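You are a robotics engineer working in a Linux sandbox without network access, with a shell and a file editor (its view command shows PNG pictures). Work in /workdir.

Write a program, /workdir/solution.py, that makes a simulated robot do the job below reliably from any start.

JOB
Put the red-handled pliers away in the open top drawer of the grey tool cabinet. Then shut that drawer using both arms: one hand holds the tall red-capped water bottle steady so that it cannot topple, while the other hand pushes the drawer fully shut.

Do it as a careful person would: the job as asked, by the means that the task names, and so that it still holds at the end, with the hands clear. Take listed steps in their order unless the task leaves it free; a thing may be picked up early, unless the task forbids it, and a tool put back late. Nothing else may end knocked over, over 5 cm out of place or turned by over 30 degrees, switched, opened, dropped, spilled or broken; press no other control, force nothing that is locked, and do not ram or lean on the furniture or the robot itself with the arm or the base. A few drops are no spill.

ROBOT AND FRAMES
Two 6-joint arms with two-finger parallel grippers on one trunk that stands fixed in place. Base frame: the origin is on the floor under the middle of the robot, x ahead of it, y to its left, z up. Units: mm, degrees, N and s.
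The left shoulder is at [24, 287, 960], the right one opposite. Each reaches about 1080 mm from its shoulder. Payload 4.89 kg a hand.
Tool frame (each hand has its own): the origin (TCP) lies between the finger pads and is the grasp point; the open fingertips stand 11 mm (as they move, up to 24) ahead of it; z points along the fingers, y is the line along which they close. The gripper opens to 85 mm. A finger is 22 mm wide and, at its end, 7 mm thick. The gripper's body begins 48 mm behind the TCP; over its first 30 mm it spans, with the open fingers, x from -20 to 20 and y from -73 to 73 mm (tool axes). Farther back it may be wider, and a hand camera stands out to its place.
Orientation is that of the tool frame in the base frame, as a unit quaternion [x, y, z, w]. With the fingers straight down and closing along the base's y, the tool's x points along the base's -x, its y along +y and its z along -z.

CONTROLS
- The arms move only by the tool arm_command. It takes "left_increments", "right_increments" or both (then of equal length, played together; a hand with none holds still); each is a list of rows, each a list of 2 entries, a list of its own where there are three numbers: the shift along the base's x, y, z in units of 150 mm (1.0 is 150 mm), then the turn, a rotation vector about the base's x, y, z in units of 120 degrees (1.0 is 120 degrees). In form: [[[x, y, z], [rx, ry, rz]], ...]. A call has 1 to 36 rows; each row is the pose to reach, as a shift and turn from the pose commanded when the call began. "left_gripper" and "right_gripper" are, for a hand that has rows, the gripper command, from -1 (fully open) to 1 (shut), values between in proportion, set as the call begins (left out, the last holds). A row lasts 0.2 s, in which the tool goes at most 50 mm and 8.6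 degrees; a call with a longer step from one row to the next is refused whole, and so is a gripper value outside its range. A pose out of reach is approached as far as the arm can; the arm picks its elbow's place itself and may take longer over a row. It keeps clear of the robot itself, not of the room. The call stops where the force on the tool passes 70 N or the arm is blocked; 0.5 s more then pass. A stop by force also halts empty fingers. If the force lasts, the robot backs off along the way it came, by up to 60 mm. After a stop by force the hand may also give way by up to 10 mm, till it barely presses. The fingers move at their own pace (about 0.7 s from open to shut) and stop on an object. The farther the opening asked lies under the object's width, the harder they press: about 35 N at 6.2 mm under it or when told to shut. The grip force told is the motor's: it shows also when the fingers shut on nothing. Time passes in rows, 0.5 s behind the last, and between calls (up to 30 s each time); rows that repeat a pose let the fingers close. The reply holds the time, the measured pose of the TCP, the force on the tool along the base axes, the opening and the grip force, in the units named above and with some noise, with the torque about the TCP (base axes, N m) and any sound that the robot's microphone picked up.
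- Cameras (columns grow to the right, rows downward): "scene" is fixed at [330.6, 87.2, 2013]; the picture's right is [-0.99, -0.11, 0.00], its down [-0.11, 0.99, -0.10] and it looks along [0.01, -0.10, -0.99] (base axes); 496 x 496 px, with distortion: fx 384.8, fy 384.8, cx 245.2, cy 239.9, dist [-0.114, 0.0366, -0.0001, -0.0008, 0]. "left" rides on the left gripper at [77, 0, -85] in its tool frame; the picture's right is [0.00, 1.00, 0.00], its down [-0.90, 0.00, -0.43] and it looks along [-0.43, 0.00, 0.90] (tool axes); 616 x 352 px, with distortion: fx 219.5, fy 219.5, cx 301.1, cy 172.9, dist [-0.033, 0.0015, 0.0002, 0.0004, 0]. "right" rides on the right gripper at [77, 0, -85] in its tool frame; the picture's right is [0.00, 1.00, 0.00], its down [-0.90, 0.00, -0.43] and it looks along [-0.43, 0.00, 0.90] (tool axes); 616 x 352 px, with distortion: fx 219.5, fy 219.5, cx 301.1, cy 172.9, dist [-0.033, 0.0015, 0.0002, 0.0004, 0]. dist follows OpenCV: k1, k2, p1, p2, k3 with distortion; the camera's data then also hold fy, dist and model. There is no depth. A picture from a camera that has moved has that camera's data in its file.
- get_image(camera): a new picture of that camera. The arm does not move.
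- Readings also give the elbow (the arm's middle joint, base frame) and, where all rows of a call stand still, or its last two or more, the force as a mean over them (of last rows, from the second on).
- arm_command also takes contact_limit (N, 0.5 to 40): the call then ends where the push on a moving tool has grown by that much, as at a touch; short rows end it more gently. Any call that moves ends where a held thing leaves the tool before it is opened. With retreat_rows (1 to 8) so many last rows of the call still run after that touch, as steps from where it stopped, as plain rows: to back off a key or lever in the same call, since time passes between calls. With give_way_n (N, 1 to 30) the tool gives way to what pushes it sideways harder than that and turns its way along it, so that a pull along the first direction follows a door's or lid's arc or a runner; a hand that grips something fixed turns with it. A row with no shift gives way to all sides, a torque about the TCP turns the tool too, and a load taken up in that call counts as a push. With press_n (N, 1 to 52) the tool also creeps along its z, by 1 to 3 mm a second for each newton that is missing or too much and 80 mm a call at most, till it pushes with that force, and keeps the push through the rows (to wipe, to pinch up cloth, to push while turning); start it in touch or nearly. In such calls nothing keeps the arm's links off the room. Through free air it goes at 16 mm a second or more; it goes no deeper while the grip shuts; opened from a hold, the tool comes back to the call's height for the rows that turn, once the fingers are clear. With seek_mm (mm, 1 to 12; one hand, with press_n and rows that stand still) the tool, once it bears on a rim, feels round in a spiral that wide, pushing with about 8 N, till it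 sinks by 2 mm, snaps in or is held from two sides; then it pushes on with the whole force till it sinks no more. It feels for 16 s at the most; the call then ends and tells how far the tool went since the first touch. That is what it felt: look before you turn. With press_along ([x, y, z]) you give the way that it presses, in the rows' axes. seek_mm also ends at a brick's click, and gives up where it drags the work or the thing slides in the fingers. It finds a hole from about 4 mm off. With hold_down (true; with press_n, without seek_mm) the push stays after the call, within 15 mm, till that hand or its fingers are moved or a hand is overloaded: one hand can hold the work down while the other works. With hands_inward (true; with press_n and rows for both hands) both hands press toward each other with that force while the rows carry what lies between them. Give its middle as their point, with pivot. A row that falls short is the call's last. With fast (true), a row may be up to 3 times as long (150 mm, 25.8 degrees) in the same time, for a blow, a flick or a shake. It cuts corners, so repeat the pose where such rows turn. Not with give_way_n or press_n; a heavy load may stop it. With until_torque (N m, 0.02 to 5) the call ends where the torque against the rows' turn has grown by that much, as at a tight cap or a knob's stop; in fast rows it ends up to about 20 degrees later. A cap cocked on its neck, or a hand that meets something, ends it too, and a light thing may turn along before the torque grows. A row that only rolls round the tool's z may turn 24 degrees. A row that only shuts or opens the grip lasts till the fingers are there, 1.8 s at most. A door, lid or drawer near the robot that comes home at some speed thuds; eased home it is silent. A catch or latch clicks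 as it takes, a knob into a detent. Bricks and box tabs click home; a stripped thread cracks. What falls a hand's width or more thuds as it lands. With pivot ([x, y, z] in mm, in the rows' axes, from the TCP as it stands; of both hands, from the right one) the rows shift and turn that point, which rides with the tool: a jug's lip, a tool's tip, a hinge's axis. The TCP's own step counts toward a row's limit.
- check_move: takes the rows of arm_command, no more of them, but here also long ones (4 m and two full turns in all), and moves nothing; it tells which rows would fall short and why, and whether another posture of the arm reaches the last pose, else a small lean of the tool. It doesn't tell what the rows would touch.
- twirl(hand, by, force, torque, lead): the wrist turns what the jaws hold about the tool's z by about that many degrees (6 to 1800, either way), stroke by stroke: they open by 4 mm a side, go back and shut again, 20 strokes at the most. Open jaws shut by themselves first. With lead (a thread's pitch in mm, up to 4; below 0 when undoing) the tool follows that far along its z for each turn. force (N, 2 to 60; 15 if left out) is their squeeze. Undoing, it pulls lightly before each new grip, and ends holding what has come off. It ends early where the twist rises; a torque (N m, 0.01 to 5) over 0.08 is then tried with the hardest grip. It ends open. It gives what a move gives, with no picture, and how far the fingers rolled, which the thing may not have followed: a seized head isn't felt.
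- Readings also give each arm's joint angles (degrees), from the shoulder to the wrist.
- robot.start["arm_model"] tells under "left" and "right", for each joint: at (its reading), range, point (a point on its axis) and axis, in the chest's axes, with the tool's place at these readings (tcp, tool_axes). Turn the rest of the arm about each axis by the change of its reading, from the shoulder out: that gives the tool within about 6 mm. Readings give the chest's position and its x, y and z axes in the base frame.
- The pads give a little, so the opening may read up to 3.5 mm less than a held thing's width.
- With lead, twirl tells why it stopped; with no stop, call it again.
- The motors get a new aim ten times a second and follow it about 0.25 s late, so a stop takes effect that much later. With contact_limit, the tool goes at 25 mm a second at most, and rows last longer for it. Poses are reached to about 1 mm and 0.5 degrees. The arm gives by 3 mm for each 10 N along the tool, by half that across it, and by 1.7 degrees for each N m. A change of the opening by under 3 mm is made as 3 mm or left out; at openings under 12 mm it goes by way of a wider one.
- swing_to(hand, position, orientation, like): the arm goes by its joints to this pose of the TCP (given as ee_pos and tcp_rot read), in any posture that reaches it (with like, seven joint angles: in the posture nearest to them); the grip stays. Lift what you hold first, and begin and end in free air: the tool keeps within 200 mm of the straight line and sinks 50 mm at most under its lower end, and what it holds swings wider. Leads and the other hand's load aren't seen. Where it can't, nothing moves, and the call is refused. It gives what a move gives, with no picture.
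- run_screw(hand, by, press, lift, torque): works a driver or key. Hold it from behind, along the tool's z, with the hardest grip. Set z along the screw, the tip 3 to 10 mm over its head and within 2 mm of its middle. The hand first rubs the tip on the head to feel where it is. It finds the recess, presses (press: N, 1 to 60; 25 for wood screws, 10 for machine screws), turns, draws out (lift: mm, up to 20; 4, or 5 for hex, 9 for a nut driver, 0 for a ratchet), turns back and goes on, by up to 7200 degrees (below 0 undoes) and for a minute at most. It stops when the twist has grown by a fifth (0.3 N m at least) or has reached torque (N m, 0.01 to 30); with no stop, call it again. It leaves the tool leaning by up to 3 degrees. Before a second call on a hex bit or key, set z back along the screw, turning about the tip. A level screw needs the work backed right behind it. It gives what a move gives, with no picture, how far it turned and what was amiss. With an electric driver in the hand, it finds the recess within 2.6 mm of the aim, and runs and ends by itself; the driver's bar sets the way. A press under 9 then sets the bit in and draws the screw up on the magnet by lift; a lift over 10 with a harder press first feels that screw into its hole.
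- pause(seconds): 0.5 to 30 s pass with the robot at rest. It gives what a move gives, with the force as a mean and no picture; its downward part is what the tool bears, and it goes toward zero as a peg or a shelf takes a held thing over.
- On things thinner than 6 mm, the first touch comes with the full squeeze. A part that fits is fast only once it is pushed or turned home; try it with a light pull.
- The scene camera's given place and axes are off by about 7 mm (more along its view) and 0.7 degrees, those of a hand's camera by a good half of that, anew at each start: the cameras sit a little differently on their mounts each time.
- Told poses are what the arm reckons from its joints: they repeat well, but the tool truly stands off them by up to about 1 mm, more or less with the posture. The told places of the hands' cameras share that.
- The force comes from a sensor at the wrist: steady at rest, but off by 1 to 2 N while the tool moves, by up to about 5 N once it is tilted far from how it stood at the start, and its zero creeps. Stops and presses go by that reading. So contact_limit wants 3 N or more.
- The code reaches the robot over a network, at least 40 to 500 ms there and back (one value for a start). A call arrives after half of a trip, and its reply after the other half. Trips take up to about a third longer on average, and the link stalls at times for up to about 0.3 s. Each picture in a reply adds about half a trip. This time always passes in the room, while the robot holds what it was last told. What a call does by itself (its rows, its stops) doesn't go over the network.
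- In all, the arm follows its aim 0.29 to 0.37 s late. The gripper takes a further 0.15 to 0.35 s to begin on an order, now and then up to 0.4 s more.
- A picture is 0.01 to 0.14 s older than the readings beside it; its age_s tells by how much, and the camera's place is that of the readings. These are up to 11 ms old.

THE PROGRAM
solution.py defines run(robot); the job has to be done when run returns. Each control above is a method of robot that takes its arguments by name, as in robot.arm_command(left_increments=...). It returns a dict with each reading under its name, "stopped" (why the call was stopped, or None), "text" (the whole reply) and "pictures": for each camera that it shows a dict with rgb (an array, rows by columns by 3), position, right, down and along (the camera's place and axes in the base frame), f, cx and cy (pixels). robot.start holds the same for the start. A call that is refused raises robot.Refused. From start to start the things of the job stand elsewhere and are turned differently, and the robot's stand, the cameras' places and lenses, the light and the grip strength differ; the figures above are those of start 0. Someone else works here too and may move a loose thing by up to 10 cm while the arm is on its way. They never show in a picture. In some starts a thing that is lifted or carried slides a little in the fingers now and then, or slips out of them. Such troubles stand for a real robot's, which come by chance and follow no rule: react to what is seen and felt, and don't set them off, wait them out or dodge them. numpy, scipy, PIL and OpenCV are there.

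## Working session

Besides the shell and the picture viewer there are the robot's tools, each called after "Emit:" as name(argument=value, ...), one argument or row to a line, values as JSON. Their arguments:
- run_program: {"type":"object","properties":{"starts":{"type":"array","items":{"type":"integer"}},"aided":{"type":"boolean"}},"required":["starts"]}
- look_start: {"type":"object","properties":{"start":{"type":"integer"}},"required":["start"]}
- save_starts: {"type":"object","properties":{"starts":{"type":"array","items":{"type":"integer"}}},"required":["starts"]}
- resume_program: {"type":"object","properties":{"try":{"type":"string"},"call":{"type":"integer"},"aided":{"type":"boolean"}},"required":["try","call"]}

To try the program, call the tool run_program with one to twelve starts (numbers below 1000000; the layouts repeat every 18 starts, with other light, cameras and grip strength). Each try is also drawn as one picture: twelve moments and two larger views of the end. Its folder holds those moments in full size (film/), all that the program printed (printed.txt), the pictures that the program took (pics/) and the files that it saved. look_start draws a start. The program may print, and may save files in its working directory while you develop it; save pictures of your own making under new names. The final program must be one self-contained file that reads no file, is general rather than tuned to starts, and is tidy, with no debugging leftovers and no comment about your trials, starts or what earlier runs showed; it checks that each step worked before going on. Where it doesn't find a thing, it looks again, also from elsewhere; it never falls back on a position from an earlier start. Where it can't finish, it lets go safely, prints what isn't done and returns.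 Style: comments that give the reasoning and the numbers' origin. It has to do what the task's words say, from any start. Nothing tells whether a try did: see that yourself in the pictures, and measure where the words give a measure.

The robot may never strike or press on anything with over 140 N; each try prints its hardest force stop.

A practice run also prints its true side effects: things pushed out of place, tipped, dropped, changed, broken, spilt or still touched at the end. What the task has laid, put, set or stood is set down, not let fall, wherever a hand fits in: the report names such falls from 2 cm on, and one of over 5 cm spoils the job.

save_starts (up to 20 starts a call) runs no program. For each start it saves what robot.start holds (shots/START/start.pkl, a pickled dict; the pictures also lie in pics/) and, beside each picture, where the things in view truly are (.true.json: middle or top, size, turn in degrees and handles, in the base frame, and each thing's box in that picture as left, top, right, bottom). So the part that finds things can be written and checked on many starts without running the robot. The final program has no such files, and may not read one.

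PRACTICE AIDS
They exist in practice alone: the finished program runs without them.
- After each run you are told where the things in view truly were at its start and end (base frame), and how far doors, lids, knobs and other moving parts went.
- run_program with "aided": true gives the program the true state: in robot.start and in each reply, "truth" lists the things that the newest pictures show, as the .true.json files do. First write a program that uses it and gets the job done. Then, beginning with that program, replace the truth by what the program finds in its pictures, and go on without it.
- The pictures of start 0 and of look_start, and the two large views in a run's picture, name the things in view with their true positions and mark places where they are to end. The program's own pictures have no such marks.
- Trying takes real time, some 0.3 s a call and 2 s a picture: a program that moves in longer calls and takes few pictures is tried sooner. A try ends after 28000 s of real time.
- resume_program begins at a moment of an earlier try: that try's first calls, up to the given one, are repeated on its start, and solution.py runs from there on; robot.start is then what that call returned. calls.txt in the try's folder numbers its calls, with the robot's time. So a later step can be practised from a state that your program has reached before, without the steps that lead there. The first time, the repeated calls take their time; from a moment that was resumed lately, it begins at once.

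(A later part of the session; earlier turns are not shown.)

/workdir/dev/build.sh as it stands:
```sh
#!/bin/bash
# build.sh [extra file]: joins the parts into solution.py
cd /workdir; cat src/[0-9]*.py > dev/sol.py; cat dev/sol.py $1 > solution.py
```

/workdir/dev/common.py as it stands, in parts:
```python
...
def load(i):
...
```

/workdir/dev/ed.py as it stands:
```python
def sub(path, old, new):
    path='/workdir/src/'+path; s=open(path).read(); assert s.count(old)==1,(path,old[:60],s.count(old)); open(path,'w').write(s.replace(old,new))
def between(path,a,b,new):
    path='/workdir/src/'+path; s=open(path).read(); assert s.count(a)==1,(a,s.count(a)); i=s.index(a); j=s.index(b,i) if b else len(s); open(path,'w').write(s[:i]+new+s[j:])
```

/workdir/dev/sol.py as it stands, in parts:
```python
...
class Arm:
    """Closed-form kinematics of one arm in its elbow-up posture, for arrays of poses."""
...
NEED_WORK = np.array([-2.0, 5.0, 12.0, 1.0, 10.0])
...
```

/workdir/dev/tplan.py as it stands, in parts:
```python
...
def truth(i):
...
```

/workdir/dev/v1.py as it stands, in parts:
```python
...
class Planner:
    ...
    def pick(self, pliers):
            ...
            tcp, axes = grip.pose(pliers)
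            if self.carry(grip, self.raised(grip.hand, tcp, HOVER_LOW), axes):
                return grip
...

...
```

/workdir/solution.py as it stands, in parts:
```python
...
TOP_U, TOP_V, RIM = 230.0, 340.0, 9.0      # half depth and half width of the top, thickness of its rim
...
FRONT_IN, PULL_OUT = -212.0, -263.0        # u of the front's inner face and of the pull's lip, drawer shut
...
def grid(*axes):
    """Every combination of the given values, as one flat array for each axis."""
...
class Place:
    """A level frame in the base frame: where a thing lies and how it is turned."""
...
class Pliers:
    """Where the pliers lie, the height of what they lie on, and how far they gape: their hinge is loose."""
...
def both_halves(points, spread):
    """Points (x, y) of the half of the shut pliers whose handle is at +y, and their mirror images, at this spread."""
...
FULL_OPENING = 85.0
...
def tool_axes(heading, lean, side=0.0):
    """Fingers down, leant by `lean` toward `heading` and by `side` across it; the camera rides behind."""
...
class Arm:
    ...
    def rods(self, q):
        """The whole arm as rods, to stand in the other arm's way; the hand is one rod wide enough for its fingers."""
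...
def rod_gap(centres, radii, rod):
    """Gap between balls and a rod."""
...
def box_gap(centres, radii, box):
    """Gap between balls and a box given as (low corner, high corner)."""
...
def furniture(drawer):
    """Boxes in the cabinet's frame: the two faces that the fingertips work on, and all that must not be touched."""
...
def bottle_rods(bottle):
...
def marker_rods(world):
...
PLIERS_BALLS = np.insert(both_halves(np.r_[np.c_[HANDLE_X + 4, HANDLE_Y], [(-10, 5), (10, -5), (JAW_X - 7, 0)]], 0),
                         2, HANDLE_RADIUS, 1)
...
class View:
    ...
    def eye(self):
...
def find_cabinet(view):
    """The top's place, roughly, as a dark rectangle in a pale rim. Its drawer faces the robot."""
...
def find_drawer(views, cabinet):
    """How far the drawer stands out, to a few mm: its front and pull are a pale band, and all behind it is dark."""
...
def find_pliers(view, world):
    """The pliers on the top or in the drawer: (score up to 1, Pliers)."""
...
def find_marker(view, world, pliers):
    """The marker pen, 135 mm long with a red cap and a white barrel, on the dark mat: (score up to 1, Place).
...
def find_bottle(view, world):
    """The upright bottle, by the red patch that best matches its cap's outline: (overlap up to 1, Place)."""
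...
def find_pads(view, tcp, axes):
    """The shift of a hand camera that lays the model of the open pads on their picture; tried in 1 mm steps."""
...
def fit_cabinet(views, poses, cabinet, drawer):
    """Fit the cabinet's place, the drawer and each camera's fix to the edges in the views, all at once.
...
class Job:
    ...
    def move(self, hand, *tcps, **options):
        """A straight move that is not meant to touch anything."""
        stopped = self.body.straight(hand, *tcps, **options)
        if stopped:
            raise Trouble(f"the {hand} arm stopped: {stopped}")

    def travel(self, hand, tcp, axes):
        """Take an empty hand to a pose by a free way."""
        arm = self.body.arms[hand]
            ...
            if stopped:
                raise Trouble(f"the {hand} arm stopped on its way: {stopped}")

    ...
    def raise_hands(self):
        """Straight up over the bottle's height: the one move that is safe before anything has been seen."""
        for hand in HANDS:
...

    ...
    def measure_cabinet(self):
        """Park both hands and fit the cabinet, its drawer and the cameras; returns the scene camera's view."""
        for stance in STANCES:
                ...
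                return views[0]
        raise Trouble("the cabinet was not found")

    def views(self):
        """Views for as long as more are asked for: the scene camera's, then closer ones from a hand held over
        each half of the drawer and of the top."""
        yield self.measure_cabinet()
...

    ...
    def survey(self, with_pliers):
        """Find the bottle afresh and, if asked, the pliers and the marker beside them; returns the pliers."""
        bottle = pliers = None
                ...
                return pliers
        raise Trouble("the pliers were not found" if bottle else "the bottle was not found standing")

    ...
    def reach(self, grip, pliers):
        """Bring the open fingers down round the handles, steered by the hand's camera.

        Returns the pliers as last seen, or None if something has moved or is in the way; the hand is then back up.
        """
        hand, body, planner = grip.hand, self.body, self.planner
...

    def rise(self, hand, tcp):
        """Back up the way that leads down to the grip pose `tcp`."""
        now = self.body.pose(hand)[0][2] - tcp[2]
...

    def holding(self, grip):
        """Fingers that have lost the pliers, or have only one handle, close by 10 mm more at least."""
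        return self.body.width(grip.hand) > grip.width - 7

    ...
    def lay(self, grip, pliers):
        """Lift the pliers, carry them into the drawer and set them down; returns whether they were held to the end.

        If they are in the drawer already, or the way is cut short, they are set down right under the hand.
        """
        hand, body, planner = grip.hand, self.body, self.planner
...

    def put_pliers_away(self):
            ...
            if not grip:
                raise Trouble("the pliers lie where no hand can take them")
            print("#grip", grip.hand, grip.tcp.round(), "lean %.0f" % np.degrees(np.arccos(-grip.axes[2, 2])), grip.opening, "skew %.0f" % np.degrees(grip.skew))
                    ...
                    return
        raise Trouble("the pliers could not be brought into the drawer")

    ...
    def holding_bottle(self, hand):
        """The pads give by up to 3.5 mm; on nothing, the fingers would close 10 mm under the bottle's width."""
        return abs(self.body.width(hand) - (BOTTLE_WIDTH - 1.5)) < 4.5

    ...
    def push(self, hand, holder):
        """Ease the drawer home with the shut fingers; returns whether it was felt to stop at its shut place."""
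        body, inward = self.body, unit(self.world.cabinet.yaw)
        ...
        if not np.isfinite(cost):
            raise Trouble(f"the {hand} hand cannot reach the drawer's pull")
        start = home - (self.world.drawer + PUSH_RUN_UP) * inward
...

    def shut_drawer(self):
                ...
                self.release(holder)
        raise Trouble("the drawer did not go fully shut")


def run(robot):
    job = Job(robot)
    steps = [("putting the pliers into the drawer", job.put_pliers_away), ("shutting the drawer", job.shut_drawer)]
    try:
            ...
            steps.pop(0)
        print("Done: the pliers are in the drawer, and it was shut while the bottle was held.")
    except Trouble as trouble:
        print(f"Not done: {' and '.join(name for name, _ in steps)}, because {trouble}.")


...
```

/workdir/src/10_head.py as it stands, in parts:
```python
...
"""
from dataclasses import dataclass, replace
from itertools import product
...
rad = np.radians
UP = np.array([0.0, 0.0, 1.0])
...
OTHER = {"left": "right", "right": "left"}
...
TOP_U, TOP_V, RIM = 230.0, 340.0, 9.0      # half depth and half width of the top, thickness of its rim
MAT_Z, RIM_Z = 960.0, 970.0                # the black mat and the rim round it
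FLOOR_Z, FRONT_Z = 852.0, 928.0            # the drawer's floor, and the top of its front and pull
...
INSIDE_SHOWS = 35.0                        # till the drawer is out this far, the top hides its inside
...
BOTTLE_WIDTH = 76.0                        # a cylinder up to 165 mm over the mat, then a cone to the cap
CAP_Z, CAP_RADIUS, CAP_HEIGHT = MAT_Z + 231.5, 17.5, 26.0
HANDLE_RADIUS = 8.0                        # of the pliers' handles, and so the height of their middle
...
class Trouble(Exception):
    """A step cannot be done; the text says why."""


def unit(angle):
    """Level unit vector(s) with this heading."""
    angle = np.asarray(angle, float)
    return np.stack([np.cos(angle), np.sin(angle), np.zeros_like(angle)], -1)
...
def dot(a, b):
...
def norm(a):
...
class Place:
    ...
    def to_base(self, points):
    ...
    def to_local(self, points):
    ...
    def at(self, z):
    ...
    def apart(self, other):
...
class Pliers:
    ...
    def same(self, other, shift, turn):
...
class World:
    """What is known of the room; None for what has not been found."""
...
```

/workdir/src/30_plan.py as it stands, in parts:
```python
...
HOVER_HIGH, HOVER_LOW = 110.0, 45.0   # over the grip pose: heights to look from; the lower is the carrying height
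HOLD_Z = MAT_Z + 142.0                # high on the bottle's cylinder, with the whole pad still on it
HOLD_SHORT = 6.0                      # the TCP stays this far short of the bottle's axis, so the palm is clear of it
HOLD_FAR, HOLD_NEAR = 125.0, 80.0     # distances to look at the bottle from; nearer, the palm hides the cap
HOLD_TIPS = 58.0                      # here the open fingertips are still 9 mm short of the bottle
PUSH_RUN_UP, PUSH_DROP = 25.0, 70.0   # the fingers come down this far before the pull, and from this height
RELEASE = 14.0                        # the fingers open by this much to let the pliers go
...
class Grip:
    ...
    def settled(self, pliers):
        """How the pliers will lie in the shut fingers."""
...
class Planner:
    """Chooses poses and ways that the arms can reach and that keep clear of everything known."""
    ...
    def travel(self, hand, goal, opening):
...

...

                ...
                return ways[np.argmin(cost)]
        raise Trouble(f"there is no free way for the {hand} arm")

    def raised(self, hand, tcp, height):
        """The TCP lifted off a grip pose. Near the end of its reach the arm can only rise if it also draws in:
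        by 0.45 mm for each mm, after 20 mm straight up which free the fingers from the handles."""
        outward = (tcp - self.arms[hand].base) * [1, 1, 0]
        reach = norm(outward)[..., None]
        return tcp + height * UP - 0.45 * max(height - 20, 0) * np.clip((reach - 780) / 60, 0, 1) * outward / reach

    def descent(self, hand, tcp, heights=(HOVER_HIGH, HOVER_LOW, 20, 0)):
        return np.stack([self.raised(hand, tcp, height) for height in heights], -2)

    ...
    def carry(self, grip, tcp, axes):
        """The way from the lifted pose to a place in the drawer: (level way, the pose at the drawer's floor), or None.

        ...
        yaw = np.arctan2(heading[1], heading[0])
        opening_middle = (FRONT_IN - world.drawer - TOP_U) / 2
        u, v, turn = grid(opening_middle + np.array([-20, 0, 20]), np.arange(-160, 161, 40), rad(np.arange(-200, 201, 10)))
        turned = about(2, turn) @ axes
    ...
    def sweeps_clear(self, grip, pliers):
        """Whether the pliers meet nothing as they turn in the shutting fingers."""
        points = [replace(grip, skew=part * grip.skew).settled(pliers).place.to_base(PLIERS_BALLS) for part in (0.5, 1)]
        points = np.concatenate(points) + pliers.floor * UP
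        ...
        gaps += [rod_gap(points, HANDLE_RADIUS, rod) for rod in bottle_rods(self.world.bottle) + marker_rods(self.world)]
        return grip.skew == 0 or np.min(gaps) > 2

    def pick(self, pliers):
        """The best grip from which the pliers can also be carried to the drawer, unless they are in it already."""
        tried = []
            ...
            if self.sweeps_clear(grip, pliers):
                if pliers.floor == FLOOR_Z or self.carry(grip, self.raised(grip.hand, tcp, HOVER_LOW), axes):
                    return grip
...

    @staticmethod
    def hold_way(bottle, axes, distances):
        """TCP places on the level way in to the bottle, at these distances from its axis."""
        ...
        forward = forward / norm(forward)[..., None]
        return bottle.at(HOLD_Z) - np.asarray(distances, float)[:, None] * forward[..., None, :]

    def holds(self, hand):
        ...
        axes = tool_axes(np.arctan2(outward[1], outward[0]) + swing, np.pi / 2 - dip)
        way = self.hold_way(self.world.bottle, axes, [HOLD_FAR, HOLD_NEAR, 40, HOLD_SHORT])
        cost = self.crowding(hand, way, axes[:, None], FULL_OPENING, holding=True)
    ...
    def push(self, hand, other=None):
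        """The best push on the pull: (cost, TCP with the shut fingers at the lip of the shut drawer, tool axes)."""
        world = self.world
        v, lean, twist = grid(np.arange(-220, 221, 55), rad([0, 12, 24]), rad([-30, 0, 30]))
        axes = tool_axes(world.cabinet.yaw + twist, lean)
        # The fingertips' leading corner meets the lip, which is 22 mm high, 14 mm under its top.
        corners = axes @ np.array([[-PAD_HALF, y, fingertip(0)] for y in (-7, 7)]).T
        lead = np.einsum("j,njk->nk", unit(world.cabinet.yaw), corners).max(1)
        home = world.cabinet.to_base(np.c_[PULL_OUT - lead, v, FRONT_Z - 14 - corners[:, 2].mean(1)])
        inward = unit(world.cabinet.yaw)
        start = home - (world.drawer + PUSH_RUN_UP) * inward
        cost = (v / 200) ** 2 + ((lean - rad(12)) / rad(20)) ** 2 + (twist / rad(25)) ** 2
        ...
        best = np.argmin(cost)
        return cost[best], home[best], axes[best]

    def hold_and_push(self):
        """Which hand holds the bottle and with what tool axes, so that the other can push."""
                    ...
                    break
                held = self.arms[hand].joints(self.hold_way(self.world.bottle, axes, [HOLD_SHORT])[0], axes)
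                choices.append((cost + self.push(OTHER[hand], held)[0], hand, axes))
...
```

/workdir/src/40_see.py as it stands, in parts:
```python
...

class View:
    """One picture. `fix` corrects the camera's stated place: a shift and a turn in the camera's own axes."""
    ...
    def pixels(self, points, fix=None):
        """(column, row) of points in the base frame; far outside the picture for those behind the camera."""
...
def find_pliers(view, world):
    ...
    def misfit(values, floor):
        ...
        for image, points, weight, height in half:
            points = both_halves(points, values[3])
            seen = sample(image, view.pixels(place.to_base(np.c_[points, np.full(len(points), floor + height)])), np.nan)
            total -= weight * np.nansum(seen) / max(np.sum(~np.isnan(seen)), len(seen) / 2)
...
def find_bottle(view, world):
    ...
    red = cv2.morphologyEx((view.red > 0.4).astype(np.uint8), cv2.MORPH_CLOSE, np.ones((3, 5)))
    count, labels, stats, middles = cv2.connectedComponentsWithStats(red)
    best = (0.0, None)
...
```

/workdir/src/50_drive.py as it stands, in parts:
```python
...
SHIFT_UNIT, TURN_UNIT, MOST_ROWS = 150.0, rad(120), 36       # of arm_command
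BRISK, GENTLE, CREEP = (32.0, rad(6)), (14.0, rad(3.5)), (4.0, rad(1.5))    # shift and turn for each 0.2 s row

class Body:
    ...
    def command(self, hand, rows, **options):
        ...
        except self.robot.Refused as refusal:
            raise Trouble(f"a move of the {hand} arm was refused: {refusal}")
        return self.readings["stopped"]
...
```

```bash
cd /workdir; cp -r src tmp/src_before_clean; cat > src/60_job.py <<'EOF'


# ---------------------------------------------------------------------------------------------------------------
# The job
# ---------------------------------------------------------------------------------------------------------------

# Where the hands wait while the cabinet is measured (x, distance from the middle, z, inward turn and lean in
# degrees): higher than the bottle and out of the scene camera's way. The later ones serve if the first does not.
STANCES = ((340, 240, 1290, 15, 25), (260, 400, 1340, 25, 30), (420, 420, 1380, 30, 15))
# Least scores that count as found. Other things reach about 0.4 as pliers, 0.7 as marker and 0.65 as cap.
PLIERS_SCORE, MARKER_SCORE, CAP_OVERLAP, RIM_SHARE = 0.47, 0.8, 0.72, 0.45
TOUCH = 5.0                   # N: clear of the force sensor's 2 N of error
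PRESS_DOWN = 9.0              # N: enough to level pliers that have tipped in the fingers
PUSH_LIMITS = (14.0, 30.0)    # N: the drawer runs at 4 N; the second limit is for a stiff spot
OVERRUN = 10.0                # how far to aim past a surface, to be sure to meet it although the arm gives


class Job:
    """The steps of the job. Each one checks its own result and raises Trouble when trying again is of no use."""

    def __init__(self, robot):
        self.body, self.world = Body(robot), World()
        self.planner = Planner(self.body.arms, self.world, self.body.joints)

    # Free moves

    def move(self, hand, *tcps, **options):
        """A straight move that is not meant to touch anything."""
        stopped = self.body.straight(hand, *tcps, **options)
        if stopped:
            raise Trouble(f"the {hand} arm stopped: {stopped}")

    def travel(self, hand, tcp, axes):
        """Take an empty hand to a pose by a free way."""
        arm = self.body.arms[hand]
        goal = arm.joints(tcp, axes)
        if not np.allclose(goal, self.body.joints(hand), atol=rad(0.5)):
            way = self.planner.travel(hand, goal, self.body.width(hand))
            stopped = self.body.follow(hand, *arm.pose(way), BRISK)
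            if stopped:
                raise Trouble(f"the {hand} arm stopped on its way: {stopped}")

    def park(self, hand, stance=STANCES[0]):
        x, y, z, turn, lean = stance
        side = self.body.arms[hand].side
        self.travel(hand, np.array([x, -side * y, z], float), tool_axes(side * rad(turn), rad(lean)))
        if self.body.width(hand) < FULL_OPENING - 1:
            self.body.grip(hand, FULL_OPENING)

    def raise_hands(self):
        """Straight up over the bottle's height: the one move that is safe before anything has been seen."""
        for hand in HANDS:
            self.move(hand, np.r_[self.body.pose(hand)[0][:2], STANCES[0][2]])

    def stand_back(self):
        """Take the hands away from the work, each one if it has a free way."""
        for hand in HANDS:
            with suppress(Trouble):
                self.park(hand)

    # Looking

    def measure_cabinet(self):
        """Park both hands and fit the cabinet, its drawer and the cameras; returns the scene camera's view."""
        for stance in STANCES:
            for hand in HANDS:
                self.park(hand, stance)
            views = [self.body.look(camera) for camera in ("scene",) + HANDS]
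            poses = [None] + [self.body.pose(hand) for hand in HANDS]
            cabinet = self.world.cabinet
            if not cabinet:
                views[0].fix[:] = 0
                for view, pose in zip(views[1:], poses[1:]):
                    view.fix[:] = np.r_[find_pads(view, *pose), 0, 0, 0]
                cabinet = find_cabinet(views[0])
            cabinet, drawer, shares = fit_cabinet(views, poses, cabinet, find_drawer(views, cabinet))
            if shares[0] > RIM_SHARE and max(shares[1:]) > RIM_SHARE:
                self.world.cabinet, self.world.drawer = cabinet, max(drawer, 0.0)
                return views[0]
        raise Trouble("the cabinet was not found")

    def views(self):
        """Views for as long as more are asked for: the scene camera's, then closer ones from a hand held over
        each half of the drawer and of the top."""
        yield self.measure_cabinet()
        for u, v in product((-TOP_U - 110, -40), (150, -150)):
            spot = self.world.cabinet.to_base([u, v, 0])
            hand = min(HANDS, key=lambda name: norm(spot - self.body.arms[name].base))
            base = self.body.arms[hand].base
            heading = np.arctan2(spot[1] - base[1], spot[0] - base[0])
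            # The camera looks ahead of the fingers; over the bottle's height the arm reaches out 640 mm with ease.
            tcp = np.r_[base[:2], 1270] + np.clip(norm((spot - base)[:2]) - 80, 380, 640) * unit(heading)
            self.park(OTHER[hand])
            try:
                self.travel(hand, tcp, tool_axes(heading, rad(10)))
            except NoWay:
                continue
            yield self.body.look(hand)

    def pliers_in(self, view):
        score, pliers = find_pliers(view, self.world)
        return pliers if score > PLIERS_SCORE else None

    def bottle_in(self, view, least=CAP_OVERLAP):
        overlap, bottle = find_bottle(view, self.world)
        return bottle if overlap > least else None

    def bottle_moved(self):
        """Whether the scene camera shows the bottle in a new place. It cannot tell while an arm hides the old one."""
        view = self.body.look("scene")
        sight = np.linspace(self.world.bottle.at(CAP_Z), view.eye(), 40)
        if any(rod_gap(sight, CAP_RADIUS, rod).min() < 0
               for hand in HANDS for rod in self.body.arms[hand].rods(self.body.joints(hand))):
            return False
        bottle = self.bottle_in(view)
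        moved = bool(bottle) and bottle.apart(self.world.bottle) > 15
        if moved:
            self.world.bottle = bottle
        return moved

    def survey(self, with_pliers):
        """Find the bottle afresh and, if asked, the pliers and the marker beside them; returns the pliers."""
        bottle = pliers = None
        sightings = []
        for view in self.views():
            bottle = bottle or self.bottle_in(view)
            self.world.bottle = bottle or self.world.bottle
            seen = self.pliers_in(view) if with_pliers and not pliers else None
            if seen and seen.floor == MAT_Z:
                pliers = seen
                score, marker = find_marker(view, self.world, pliers)
                self.world.marker = marker if score > MARKER_SCORE else self.world.marker
            elif seen:
                # From one side, pliers that hang on an edge can pass for lying in the drawer; from two they cannot.
                pliers = seen if any(seen.same(other, 15, rad(10)) for other in sightings) else None
                sightings.append(seen)
            if bottle and (pliers or not with_pliers):
                if view.camera != "scene":
                    self.park(view.camera)
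                return pliers
        raise Trouble("the pliers were not found lying flat" if bottle else "the bottle was not found standing")

    # The pliers

    def reach(self, grip, pliers):
        """Bring the open fingers down round the handles, steered by the hand's camera.

        Returns the pliers as last seen, or None if something has moved or is in the way; the hand is then back up.
        """
        hand, body, planner = grip.hand, self.body, self.planner
        if grip.opening < FULL_OPENING:
            body.grip(hand, grip.opening)
        tcp, axes = grip.pose(pliers)
        self.travel(hand, planner.raised(hand, tcp, HOVER_HIGH), axes)
        for heights in ([HOVER_LOW], [HOVER_LOW, HOVER_FREE, 0]):
            seen = None if self.bottle_moved() else self.pliers_in(body.look(hand))
            # Within these bounds the planned gaps still hold; beyond them the grip has to be planned anew.
            if not seen or not seen.same(pliers, 12, rad(7)):
                break
            pliers = seen
            tcp, axes = grip.pose(pliers)
            way = planner.descent(hand, tcp, heights)
            body.straight(hand, *way, axes=axes, contact_limit=TOUCH)
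            if norm(body.pose(hand)[0] - way[-1]) > 4:
                break
        else:
            return pliers
        self.rise(hand, tcp)
        return None

    def rise(self, hand, tcp):
        """Back up the way that leads down to the grip pose `tcp`."""
        now = self.body.pose(hand)[0][2] - tcp[2]
        heights = [height for height in (HOVER_FREE, HOVER_LOW, HOVER_HIGH) if height > now + 2]
        if heights:
            self.move(hand, *self.planner.descent(hand, tcp, heights))

    def holding(self, grip):
        """Fingers that have lost the pliers, or have only one handle, close by 10 mm more at least."""
        return self.body.width(grip.hand) > grip.width - 7

    def take(self, grip, pliers):
        """Shut the fingers; returns whether they have the pliers at the planned place, else the hand goes back up."""
        hand, body = grip.hand, self.body
        body.grip(hand, 0)
        tcp = body.pose(hand)[0]
        # The shut fingers hide part of the pliers, so the picture only counts where it contradicts.
        seen = self.pliers_in(body.look(hand)) or pliers
        if self.holding(grip) and abs(seen.place.to_local(tcp)[0] - pliers.place.to_local(tcp)[0]) < 20:
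            return True
        body.grip(hand, grip.opening)
        self.rise(hand, tcp)
        return False

    def lay(self, grip):
        """Lift the pliers, carry them into the drawer and set them down; returns whether they were held to the end.

        If the way is cut short, whatever the fingers still have is set down right under the hand.
        """
        hand, body, planner = grip.hand, self.body, self.planner
        taken_at, plan = body.pose(hand)[0], None
        stopped = body.straight(hand, *planner.descent(hand, taken_at, [HOVER_FREE, HOVER_LOW]))
        if not stopped and self.holding(grip):
            plan = planner.carry(grip, *body.pose(hand))
        if plan:
            way, axes, end = plan
            stopped = body.follow(hand, way, axes, GENTLE) or body.straight(hand, end + 25 * UP)
        if stopped:
            body.grip(hand, 0)                                # lets the fingers come to rest on whatever is left
        if body.width(hand) > HANDLE_RADIUS:
            lowest = np.r_[body.pose(hand)[0][:2], FLOOR_Z + grip.tcp[2] - OVERRUN]
            body.straight(hand, lowest, pace=CREEP, contact_limit=PRESS_DOWN)
        held = self.holding(grip)
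        if not held:
            print("The pliers slipped out of the fingers and fell; looking for them.")
        body.grip(hand, grip.width + RELEASE)
        if plan:
            tcp = body.pose(hand)[0]
            self.move(hand, np.r_[tcp[:2], max(tcp[2], way[0][2])])
        else:
            self.rise(hand, taken_at)
        return held

    def put_pliers_away(self):
        """Done when the pliers are seen flat on the drawer's floor. Each new attempt begins with a fresh look."""
        for _ in range(12):
            pliers = self.survey(with_pliers=True)
            if pliers.floor == FLOOR_Z:
                return
            grip = self.planner.pick(pliers)
            if not grip:
                raise Trouble("the pliers lie where no hand can take them")
            pliers = self.reach(grip, pliers)
            if pliers and self.take(grip, pliers) and self.lay(grip):
                # They were felt to touch down, so the view from the hand just over them is proof enough.
                pliers = self.pliers_in(self.body.look(grip.hand))
                if pliers and pliers.floor == FLOOR_Z:
                    return
        raise Trouble("the pliers could not be brought into the drawer")

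    # The bottle and the drawer

    def hold(self, hand, axes):
        """Go in from HOLD_FAR, steered by the hand's camera, and grip the bottle; returns whether it is held."""
        body, world = self.body, self.world
        # The open fingers pass the bottle with 4.5 mm to spare, so the aim is corrected twice on the way in.
        for distance in (HOLD_NEAR, HOLD_TIPS):
            seen = self.bottle_in(body.look(hand), least=0.55)      # the expected place vouches for the rest
            if not seen or seen.apart(world.bottle) > 15:
                return False
            world.bottle = seen
            self.move(hand, *self.planner.hold_way(axes, [distance]), axes=axes)
        if self.bottle_moved():
            return False
        tcp, = self.planner.hold_way(axes, [HOLD_SHORT])
        body.straight(hand, tcp, contact_limit=3.5)                 # the lightest touch that the sensor can tell
        if norm(body.pose(hand)[0] - tcp) > 5:
            return False
        body.grip(hand, BOTTLE_WIDTH - 10)
        return self.holding_bottle(hand)

    def holding_bottle(self, hand):
        """The pads give by up to 3.5 mm; on nothing, the fingers would close 10 mm under the bottle's width."""
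        return abs(self.body.width(hand) - (BOTTLE_WIDTH - 1.5)) < 4.5

    def release(self, hand, back):
        """Open the hand at the bottle and back it out the way it came, till it is abreast of the place `back`."""
        if self.body.width(hand) < FULL_OPENING - 1:
            self.body.grip(hand, FULL_OPENING)
        tcp, axes = self.body.pose(hand)
        forward = unit(np.arctan2(axes[1, 2], axes[0, 2]))
        self.move(hand, tcp + dot(back - tcp, forward) * forward)

    def push(self, hand, holder):
        """Ease the drawer home with the shut fingers; returns whether it was felt to stop at its shut place."""
        body, inward = self.body, unit(self.world.cabinet.yaw)
        cost, start, home, axes = self.planner.push(hand)
        if not np.isfinite(cost):
            raise Trouble(f"the {hand} hand cannot reach the drawer's pull")
        body.grip(hand, 0)
        self.travel(hand, start + PUSH_DROP * UP, axes)
        shut = False
        if not body.straight(hand, start, contact_limit=TOUCH) and self.holding_bottle(holder):
            for limit in PUSH_LIMITS:
                # The last millimetres are taken slowly, so that the force stays small when the drawer meets its stop.
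                if dot(home - body.pose(hand)[0], inward) > 10:
                    body.straight(hand, home - 4 * inward, contact_limit=limit)
                body.straight(hand, home + OVERRUN * inward, pace=INCH, contact_limit=limit)
                short = dot(home - body.pose(hand)[0], inward)
                shut = abs(short) < 5                 # the cabinet's place is known to 2 mm, the fingers' lead too
                if shut or short < 0:
                    break
            self.move(hand, body.pose(hand)[0] - PUSH_RUN_UP * inward)
        self.move(hand, np.r_[body.pose(hand)[0][:2], start[2] + PUSH_DROP])
        if shut:
            self.world.drawer = 0.0
        return shut

    def shut_drawer(self):
        """Done when the drawer was felt to shut and, with both hands away, is seen in and the bottle upright."""
        felt_shut = False
        for _ in range(5):
            self.survey(with_pliers=False)
            # The pictures show that the drawer has stayed in; the last millimetres can only be judged by touch.
            if felt_shut and self.world.drawer < INSIDE_SHOWS:
                return
            holder, axes = self.planner.hold_and_push()
            before, = self.planner.hold_way(axes, [HOLD_FAR])
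            self.travel(holder, before, axes)
            try:
                felt_shut = self.hold(holder, axes) and self.push(OTHER[holder], holder)
            finally:
                self.release(holder, before)
        raise Trouble("the drawer did not go fully shut")


def run(robot):
    job = Job(robot)
    steps = [("putting the pliers into the drawer", job.put_pliers_away), ("shutting the drawer", job.shut_drawer)]
    try:
        job.raise_hands()
        while steps:
            steps[0][1]()
            steps.pop(0)
        print("Done: the pliers are in the drawer, and it was shut while the bottle was held.")
    except Trouble as trouble:
        job.stand_back()
        print(f"Not done: {' and '.join(name for name, _ in steps)}, because {trouble}.")
EOF
cd dev; python3 - <<'EOF'
from ed import *
sub('10_head.py','from dataclasses import','from contextlib import suppress\nfrom dataclasses import')
sub('10_head.py','''    """A step cannot be done; the text says why."""
''','''    """A step cannot be done; the text says why."""


class NoWay(Trouble):
    """No free way to a pose was found; the arm has not moved."""
''')
sub('30_plan.py','raise Trouble(f"there is no free way for the {hand} arm")','raise NoWay(f"there is no free way for the {hand} arm")')
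sub('30_plan.py','''HOLD_Z = MAT_Z''','''HOVER_FREE = 20.0                     # from this height on the fingers are over the handles
HOLD_Z = MAT_Z''')
sub('30_plan.py','''        by 0.45 mm for each mm, after 20 mm straight up which free the fingers from the handles."""''','''        by 0.45 mm for each mm, once it has gone straight up to HOVER_FREE."""''')
sub('30_plan.py','''        return tcp + height * UP - 0.45 * max(height - 20, 0) * np.clip((reach - 780) / 60, 0, 1) * outward / reach''','''        drawn_in = 0.45 * max(height - HOVER_FREE, 0) * np.clip((reach - 780) / 60, 0, 1)
        return tcp + height * UP - drawn_in * outward / reach''')
sub('30_plan.py','heights=(HOVER_HIGH, HOVER_LOW, 20, 0)):\n','heights=(HOVER_HIGH, HOVER_LOW, HOVER_FREE, 0)):\n        """TCP places on the way down to a grip pose, at these heights over it."""\n')
sub('30_plan.py','''can also be carried to the drawer, unless they are in it already."""''','''can also be carried to the drawer, or None."""''')
sub('30_plan.py','if pliers.floor == FLOOR_Z or self.carry(','if self.carry(')
sub('30_plan.py','''    @staticmethod
    def hold_way(bottle, axes, distances):''','''    def hold_way(self, axes, distances):''')
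sub('30_plan.py','return bottle.at(HOLD_Z) - ','return self.world.bottle.at(HOLD_Z) - ')
sub('30_plan.py','self.hold_way(self.world.bottle, axes, [HOLD_FAR,','self.hold_way(axes, [HOLD_FAR,')
sub('30_plan.py','self.hold_way(self.world.bottle, axes, [HOLD_SHORT])','self.hold_way(axes, [HOLD_SHORT])')
sub('30_plan.py','''        """The best push on the pull: (cost, TCP with the shut fingers at the lip of the shut drawer, tool axes)."""''','''        """The best push on the pull with the shut fingers: (cost, TCP before it, TCP once it is home, tool axes)."""''')
sub('30_plan.py','start = home - (world.drawer + PUSH_RUN_UP) * inward','start = home - (max(world.drawer, INSIDE_SHOWS) + PUSH_RUN_UP) * inward')
sub('30_plan.py','return cost[best], home[best], axes[best]','return cost[best], start[best], home[best], axes[best]')
sub('50_drive.py','''BRISK, GENTLE, CREEP = (32.0, rad(6)), (14.0, rad(3.5)), (4.0, rad(1.5))    # shift and turn for each 0.2 s row''','''# Paces, as the shift and turn of each 0.2 s row: in free air, near things, down to a touch, and against a hard stop.
BRISK, GENTLE, CREEP, INCH = (32.0, rad(6)), (14.0, rad(3.5)), (4.0, rad(1.5)), (2.0, rad(1.5))''')
sub('50_drive.py','''            raise Trouble(f"a move of the {hand} arm was refused: {refusal}")''','''            return f"the move was refused ({refusal})"''')
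EOF
cd ..; dev/build.sh; python3 -m pyflakes solution.py 2>&1 | head; awk 'length>120{print FILENAME": "FNR": "length}' src/*
```

```text
python3.13: No module named pyflakes
src/30_plan.py: 37: 121
src/30_plan.py: 222: 123
src/30_plan.py: 263: 124
src/30_plan.py: 264: 121
src/40_see.py: 130: 121
src/40_see.py: 140: 122
src/40_see.py: 166: 124
src/40_see.py: 206: 123
src/40_see.py: 312: 124
```

```bash
cd /workdir; for s in 30_plan.py:37 30_plan.py:222 30_plan.py:263 30_plan.py:264 40_see.py:130 40_see.py:140 40_see.py:166 40_see.py:206 40_see.py:312; do sed -n "${s#*:}p" src/${s%:*}; done
```

```text
        return Pliers(Place(*(pliers.place.to_base([self.along, 0, 0]) - self.along * unit(yaw))[:2], yaw), pliers.floor)
        u, v, turn = grid(opening_middle + np.array([-20, 0, 20]), np.arange(-160, 161, 40), rad(np.arange(-200, 201, 10)))
        gaps = [box_gap(self.world.cabinet.to_local(points), HANDLE_RADIUS, box) for box in furniture(self.world.drawer)[1]]
        gaps += [rod_gap(points, HANDLE_RADIUS, rod) for rod in bottle_rods(self.world.bottle) + marker_rods(self.world)]
            seen = sample(image, view.pixels(place.to_base(np.c_[points, np.full(len(points), floor + height)])), np.nan)
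        score, place = search(view, world.cabinet, floor + HANDLE_RADIUS, us, vs, 3.0, rad(np.arange(0, 360, 5)), pattern)
    return search(view, world.cabinet, MAT_Z + 9, (-TOP_U, TOP_U), (-TOP_V, TOP_V), 2.5, rad(np.arange(0, 360, 4)), pattern)
    return np.stack([np.linspace(a, b, count), np.tile((b - a) / norm(b - a), (count, 1)), np.tile(toward, (count, 1))], 1)
            return [misses(values, view, placed(edges, slides, values)[:, 0], *seen) for view, edges, slides, *seen in rims]
```

```bash
cd /workdir/dev; python3 - <<'EOF'
from ed import *
sub('30_plan.py','''        return Pliers(Place(*(pliers.place.to_base([self.along, 0, 0]) - self.along * unit(yaw))[:2], yaw), pliers.floor)''','''        x, y, _ = pliers.place.to_base([self.along, 0, 0]) - self.along * unit(yaw)
        return Pliers(Place(x, y, yaw), pliers.floor)''')
sub('30_plan.py','''        opening_middle = (FRONT_IN - world.drawer - TOP_U) / 2
        u, v, turn = grid(opening_middle + np.array([-20, 0, 20]), np.arange(-160, 161, 40), rad(np.arange(-200, 201, 10)))''','''        us = (FRONT_IN - world.drawer - TOP_U) / 2 + np.array([-20, 0, 20])        # about the middle of the opening
        u, v, turn = grid(us, np.arange(-160, 161, 40), rad(np.arange(-200, 201, 10)))''')
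between('30_plan.py','''        points = [replace(grip, skew''','''        return grip.skew == 0''','''        world = self.world
        places = [replace(grip, skew=part * grip.skew).settled(pliers).place for part in (0.5, 1)]
        points = np.concatenate([place.to_base(PLIERS_BALLS) for place in places]) + pliers.floor * UP
        gaps = [box_gap(world.cabinet.to_local(points), HANDLE_RADIUS, box) for box in furniture(world.drawer)[1]]
        gaps += [rod_gap(points, HANDLE_RADIUS, rod) for rod in bottle_rods(world.bottle) + marker_rods(world)]
''')
sub('40_see.py','''            points = both_halves(points, values[3])
            seen = sample(image, view.pixels(place.to_base(np.c_[points, np.full(len(points), floor + height)])), np.nan)''','''            points = np.insert(both_halves(points, values[3]), 2, floor + height, 1)
            seen = sample(image, view.pixels(place.to_base(points)), np.nan)''')
sub('40_see.py','us, vs, 3.0, rad(np.arange(0, 360, 5)), pattern)','us, vs, 3.0, ALL_YAWS, pattern)')
sub('40_see.py','(-TOP_V, TOP_V), 2.5, rad(np.arange(0, 360, 4)), pattern)','(-TOP_V, TOP_V), 2.5, ALL_YAWS, pattern)')
sub('40_see.py','''class View:''','''ALL_YAWS = rad(np.arange(0, 360, 4))       # half a step moves the far end of a handle by under its radius


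class View:''')
sub('40_see.py','''    return np.stack([np.linspace(a, b, count), np.tile((b - a) / norm(b - a), (count, 1)), np.tile(toward, (count, 1))], 1)''','''    return np.stack(np.broadcast_arrays(np.linspace(a, b, count), (b - a) / norm(b - a), toward), 1)''')
sub('40_see.py','''            return [misses(values, view, placed(edges, slides, values)[:, 0], *seen) for view, edges, slides, *seen in rims]''','''            return [misses(values, view, placed(edges, slides, values)[:, 0], *seen)
                    for view, edges, slides, *seen in rims]''')
EOF
cd ..; dev/build.sh; awk 'length>120{print FILENAME": "FNR": "length}' src/*
cat > dev/unused.py <<'EOF'
import ast,re,collections
s=open('/workdir/solution.py').read(); t=ast.parse(s)
loads=collections.Counter(n.id for n in ast.walk(t) if isinstance(n,ast.Name) and isinstance(n.ctx,ast.Load))
attrs=collections.Counter(n.attr for n in ast.walk(t) if isinstance(n,ast.Attribute) and isinstance(n.ctx,ast.Load))
for n in ast.walk(t):
    if isinstance(n,(ast.FunctionDef,ast.ClassDef)) and not loads[n.name] and not attrs[n.name]: print('unused def',n.name)
    if isinstance(n,ast.alias) and not loads[n.asname or n.name]: print('unused import',n.name)
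for n in t.body:
    if isinstance(n,ast.Assign):
        for m in ast.walk(n):
            if isinstance(m,ast.Name) and isinstance(m.ctx,ast.Store) and not loads[m.id]: print('unused const',m.id)
for f in ast.walk(t):
    if isinstance(f,ast.FunctionDef):
        L={n.id for n in ast.walk(f) if isinstance(n,ast.Name) and isinstance(n.ctx,ast.Load)}
        S={n.id for n in ast.walk(f) if isinstance(n,ast.Name) and isinstance(n.ctx,ast.Store)}|{a.arg for a in f.args.args}
        if S-L-{'_','self'}: print('unused in',f.name,S-L-{'_','self'})
import builtins
D={n.id for n in ast.walk(t) if isinstance(n,ast.Name) and isinstance(n.ctx,ast.Store)}|{n.name for n in ast.walk(t) if isinstance(n,(ast.FunctionDef,ast.ClassDef,ast.ExceptHandler))}|{n.arg for n in ast.walk(t) if isinstance(n,ast.arg)}|{n.asname or n.name for n in ast.walk(t) if isinstance(n,ast.alias)}|set(dir(builtins))
print('undefined',set(loads)-D)
EOF
python3 dev/unused.py; cat dev/tthings.py
```

```text
unused def run
unused def __init__
unused def __init__
unused def __init__
unused def __init__
unused def __init__
unused in find_bottle {'count'}
undefined set()
from tsee import *
from multiprocessing import Pool
res=pickle.load(open('fits.pkl','rb'))
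def rv(T):
    p=tp(T); o=p.to_base([41,-3.5,0]); return Place(o[0],o[1],p.yaw+rad(1.3))
def one(a):
    n,log=a; E=[]
    fixes,cab,dr=res[n]; w=World(cab,dr); T={}
    for l in log: 
        for t in l[4]: T.setdefault(t['name'],t)
    for tag,c,p,pose,tr in log:
        T.update({t['name']:t for t in tr}); v=View(c,p,fixes[c]); key=tag+('S' if c=='scene' else 'H')
        if tag in('park','high','low') and 'p' in sys.argv[1]:
            t=time.time(); sc,pl=find_pliers(v,w); t=time.time()-t
            E.append(('pl '+key,np.r_[n,sc,err(replace(pl.place,yaw=pl.place.yaw+pl.spread/2),rv(T)),np.degrees(pl.spread),t]))
            if 'marker pen' in T and c=='scene':
                m=T['marker pen']; sc,mk=find_marker(v,w,pl); E.append(('mk '+key,np.r_[n,sc,err(mk,Place(*m['centre'][:2],rad(m['yaw'])))]))
        sc,b=find_bottle(v,w); B=np.array(T['lid']['centre']); d=B-v.eye()
        E.append(('bo '+key,np.r_[n,sc,err(Place(b.x,b.y,np.arctan2(d[1],d[0])),Place(*B[:2],np.arctan2(d[1],d[0]))) if b else [np.nan]*3]))
    return E
cv2.setNumThreads(1)
E={}
with Pool() as P:
    for e in P.map(one,list(logs())):
        for k,v in e: E.setdefault(k,[]).append(v)
np.set_printoptions(precision=2)
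for k in sorted(E):
    A=np.array(E[k]); ok=np.hypot(A[:,2],A[:,3])<15; ok&=np.abs(A[:,4])<10
    if ok.any(): print(k,ok.sum(),'score min %.2f med %.2f'%(A[ok,1].min(),np.median(A[ok,1])),'mean',A[ok,2:].mean(0),'sd',A[ok,2:].std(0),'max',np.abs(A[ok,2:]-A[ok,2:].mean(0)).max(0))
    print('      bad',[(int(a[0]),round(float(a[1]),2)) for a in A[~ok] if a[1]>0.3])
```

```bash
cd /workdir/dev; python3 - <<'EOF'
from ed import *
sub('40_see.py','count, labels, stats, middles =','_, labels, stats, middles =')
EOF
./build.sh; time python3 tthings.py p 2>&1 | tail -30
cat > thold.py <<'EOF'
import sys,time,os
os.environ['OMP_NUM_THREADS']='1'
from tplan import *
from multiprocessing import Pool
def one(k):
    i=k%18; r=np.random.default_rng(k); s,w,pl=truth(i)
    if k>=18:
      for _ in range(500):
        c=w.bottle.at(0)+r.uniform(30,100)*unit(r.uniform(0,7))
        if (np.abs(w.cabinet.to_local(c)[:2])>(TOP_U-55,TOP_V-55)).any(): continue
        e=w.marker.to_base([[-58,0,0],[58,0,0]])
        if rod_gap(c[None],38,(e[0],e[1],10)).min()<10: continue
        w.bottle=Place(*c[:2]); break
    arms={h:Arm(h,s) for h in HANDS}; Q=park(arms); P=Planner(arms,w,lambda h:Q[h]); t=time.time()
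    try:
        h,ax=P.hold_and_push(); o=OTHER[h]; home0=dict(Q)
        far=arms[h].joints(P.hold_way(ax,[HOLD_FAR])[0],ax); P.travel(h,far,85)
        Q[h]=arms[h].joints(P.hold_way(ax,[HOLD_SHORT])[0],ax)
        c,start,home,pax=P.push(o); assert np.isfinite(c)
        P.travel(o,arms[o].joints(start+PUSH_DROP*UP,pax),0)
        Q[o]=arms[o].joints(home-PUSH_RUN_UP*unit(w.cabinet.yaw)+PUSH_DROP*UP,pax); w.drawer=0
        g1=P.gaps(o,Q[o][None],0)[0]
        back=arms[h].joints(P.hold_way(ax,np.linspace(HOLD_SHORT,HOLD_FAR,8)),ax)
        g2=P.gaps(h,back,85,holding=True).min(0)
        Q[h]=far
        for hand in HANDS:
            P.travel(hand,home0[hand],85); Q[hand]=home0[hand]
        return 'ok',k,i,h,round(time.time()-t,1),np.minimum(g1,g2).round()
    except Trouble as e: return 'FAIL',k,i,str(e),w.cabinet.to_local(w.bottle.at(0)).round()
if __name__=='__main__':
    with Pool(2) as p: R=p.map(one,eval(sys.argv[1]),1)
    for r in R:
        if r[0]!='ok' or (r[-1]<NEED_WORK).any(): print(*r)
    print(len(R),sum(r[0]=='ok' for r in R),max(r[4] for r in R if r[0]=='ok'))
EOF
time python3 thold.py "range(180)"
```

```text
bo farH 18 score min 0.74 med 0.81 mean [ 1.12 -0.05  0.  ] sd [1.92 0.66 0.  ] max [3.9  1.14 0.  ]
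      bad []
      bad []
bo highS 15 score min 0.82 med 0.92 mean [1.95 0.56 0.  ] sd [1.8  1.72 0.  ] max [3.49 3.24 0.  ]
      bad [(3, 0.56), (6, 0.59), (8, 0.63)]
      bad []
bo nearH 18 score min 0.75 med 0.83 mean [ 1.37 -0.02  0.  ] sd [1.56 0.79 0.  ] max [3.81 1.65 0.  ]
      bad []
bo parkH 23 score min 0.24 med 0.66 mean [ 3.61 -1.31  0.  ] sd [4.44 3.23 0.  ] max [ 9.8  11.66  0.  ]
      bad [(3, 0.34), (3, 0.4), (33, 0.84)]
bo parkS 18 score min 0.81 med 0.91 mean [1.78 0.44 0.  ] sd [1.71 1.69 0.  ] max [3.54 3.42 0.  ]
      bad []
mk highS 15 score min 0.47 med 0.96 mean [ 2.46  0.9  -1.18] sd [3.31 1.95 2.18] max [11.1   4.48  4.82]
      bad [(0, 0.52), (3, 0.58), (33, 0.45)]
mk parkS 18 score min 0.88 med 0.96 mean [ 1.29  0.6  -0.43] sd [1.75 1.89 1.93] max [3.14 4.78 2.52]
      bad []
pl highH 18 score min 0.76 med 0.92 mean [-1.64  1.74  0.35  0.18  1.29] sd [1.21 1.47 0.7  0.33 0.05] max [2.29 3.92 1.46 1.08 0.07]
      bad []
pl highS 14 score min 0.32 med 0.54 mean [-2.73  2.43  1.84  1.98  1.31] sd [2.1  2.03 1.97 3.47 0.04] max [ 4.92  3.7   5.88 11.04  0.05]
      bad [(3, 0.34), (30, 0.39), (33, 0.34)]
pl lowH 18 score min 0.65 med 0.89 mean [-1.97  1.76  0.32  2.79  1.29] sd [2.63 1.82 1.   7.01 0.04] max [ 9.29  5.25  2.23 21.45  0.08]
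      bad []
pl parkH 29 score min 0.33 med 0.50 mean [-2.14  0.69  2.9   5.26  1.34] sd [3.35 2.46 3.55 5.55 0.04] max [ 8.06  4.45  7.31 11.62  0.11]
      bad [(2, 0.37), (3, 0.3), (8, 0.34)]
pl parkS 18 score min 0.58 med 0.77 mean [-2.8   1.72  0.58  0.37  1.33] sd [1.77 2.32 0.78 0.39 0.03] max [4.12 4.45 2.21 0.97 0.06]
      bad []
180 180 1.3
real	1m16.142s
user	2m30.042s
sys	0m0.404s

real	1m34.567s
user	2m44.660s
sys	0m22.150s
```

```bash
cd /workdir/dev; python3 - <<'EOF'
from common import load
modes={8:'stance2',10:'stance3',13:'blind',16:'blind',9:'offset',11:'short100',12:'short25',14:'trouble',17:'drop',15:'blind'}
M={}
for i,m in modes.items():
    s,T=load(i); M[round(float(s['left_ee_pos'][0]+s['right_ee_pos'][1]),1)]=m
open('exp2.py','w').write('''

_run=run
def run(robot):
    global fit_cabinet
    M=%r
    key=robot.start['left_ee_pos'][0]+robot.start['right_ee_pos'][1]
    mode=M[min(M,key=lambda k:abs(k-key))]; print('mode',mode)
    st={'n':0}
    of=fit_cabinet
    def fc(*a):
        c,d,s=of(*a); print('#cab',round(c.x,1),round(c.y,1),round(np.degrees(c.yaw),2),round(d,1),np.round(s,2))
        if mode.startswith('stance') and st['n']<int(mode[-1])-1:
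            st['n']+=1; s=[0,0,0]
        return c,d,s
    fit_cabinet=fc
    opi,obi=Job.pliers_in,Job.bottle_in
    def pi(self,view):
        sc,p=find_pliers(view,self.world); print('#pl',view.camera,'%%.2f %%.0f %%.0f %%.0f %%.0f'%%(sc,p.place.x,p.place.y,np.degrees(p.place.yaw),p.floor))
        if mode=='blind' and view.camera=='scene': return None
        return p if sc>PLIERS_SCORE else None
    def bi(self,view,least=CAP_OVERLAP):
        ov,b=find_bottle(view,self.world)
        if view.camera!='scene': print('#bo',view.camera,'%%.2f'%%ov,b and (round(b.x),round(b.y)))
        if mode=='blind' and view.camera=='scene': return None
        return b if ov>least else None
    Job.pliers_in,Job.bottle_in=pi,bi
    ohp=Planner.hold_and_push
    def hp(self):
        if mode=='offset' and st['n']==0:
            st['n']=1; b=self.world.bottle; self.world.bottle=Place(b.x+25,b.y+35)
        return ohp(self)
    Planner.hold_and_push=hp
    ost=Body.straight
    def straight(self,hand,*tcps,**o):
        if o.get('contact_limit') in PUSH_LIMITS and st['n']<3 and mode[:5] in('short','troub'):
            st['n']+=1
            if st['n']==1:
                d=tcps[0]-self.pose(hand)[0]; n=norm(d)
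                ost(self,hand,tcps[0]-d/n*(25 if mode=='short25' else 100),**o)
                if mode=='trouble': raise Trouble('test')
            elif o['contact_limit']==PUSH_LIMITS[1] and 'pace' in o: st['n']=9
            else: st['n']=2
            return 'fake'
        if mode=='drop' and o.get('contact_limit')==PRESS_DOWN and st['n']==0:
            st['n']=1; self.grip(hand,70); self.grip(hand,0); return None
        r=ost(self,hand,*tcps,**o)
        if o.get('pace')==INCH: print('#push',(r or '')[:40],self.pose(hand)[0]-tcps[0])
        return r
    Body.straight=straight
    _run(robot)
'''%M)
print(M)
EOF
./build.sh dev/exp2.py; python3 -c "import ast;ast.parse(open('/workdir/solution.py').read())"
```

```text
{163.1: 'stance2', 269.2: 'stance3', 183.3: 'blind', 220.5: 'blind', 140.4: 'offset', 223.2: 'short100', 353.6: 'short25', 200.6: 'trouble', 163.4: 'drop', 301.0: 'blind'}
```

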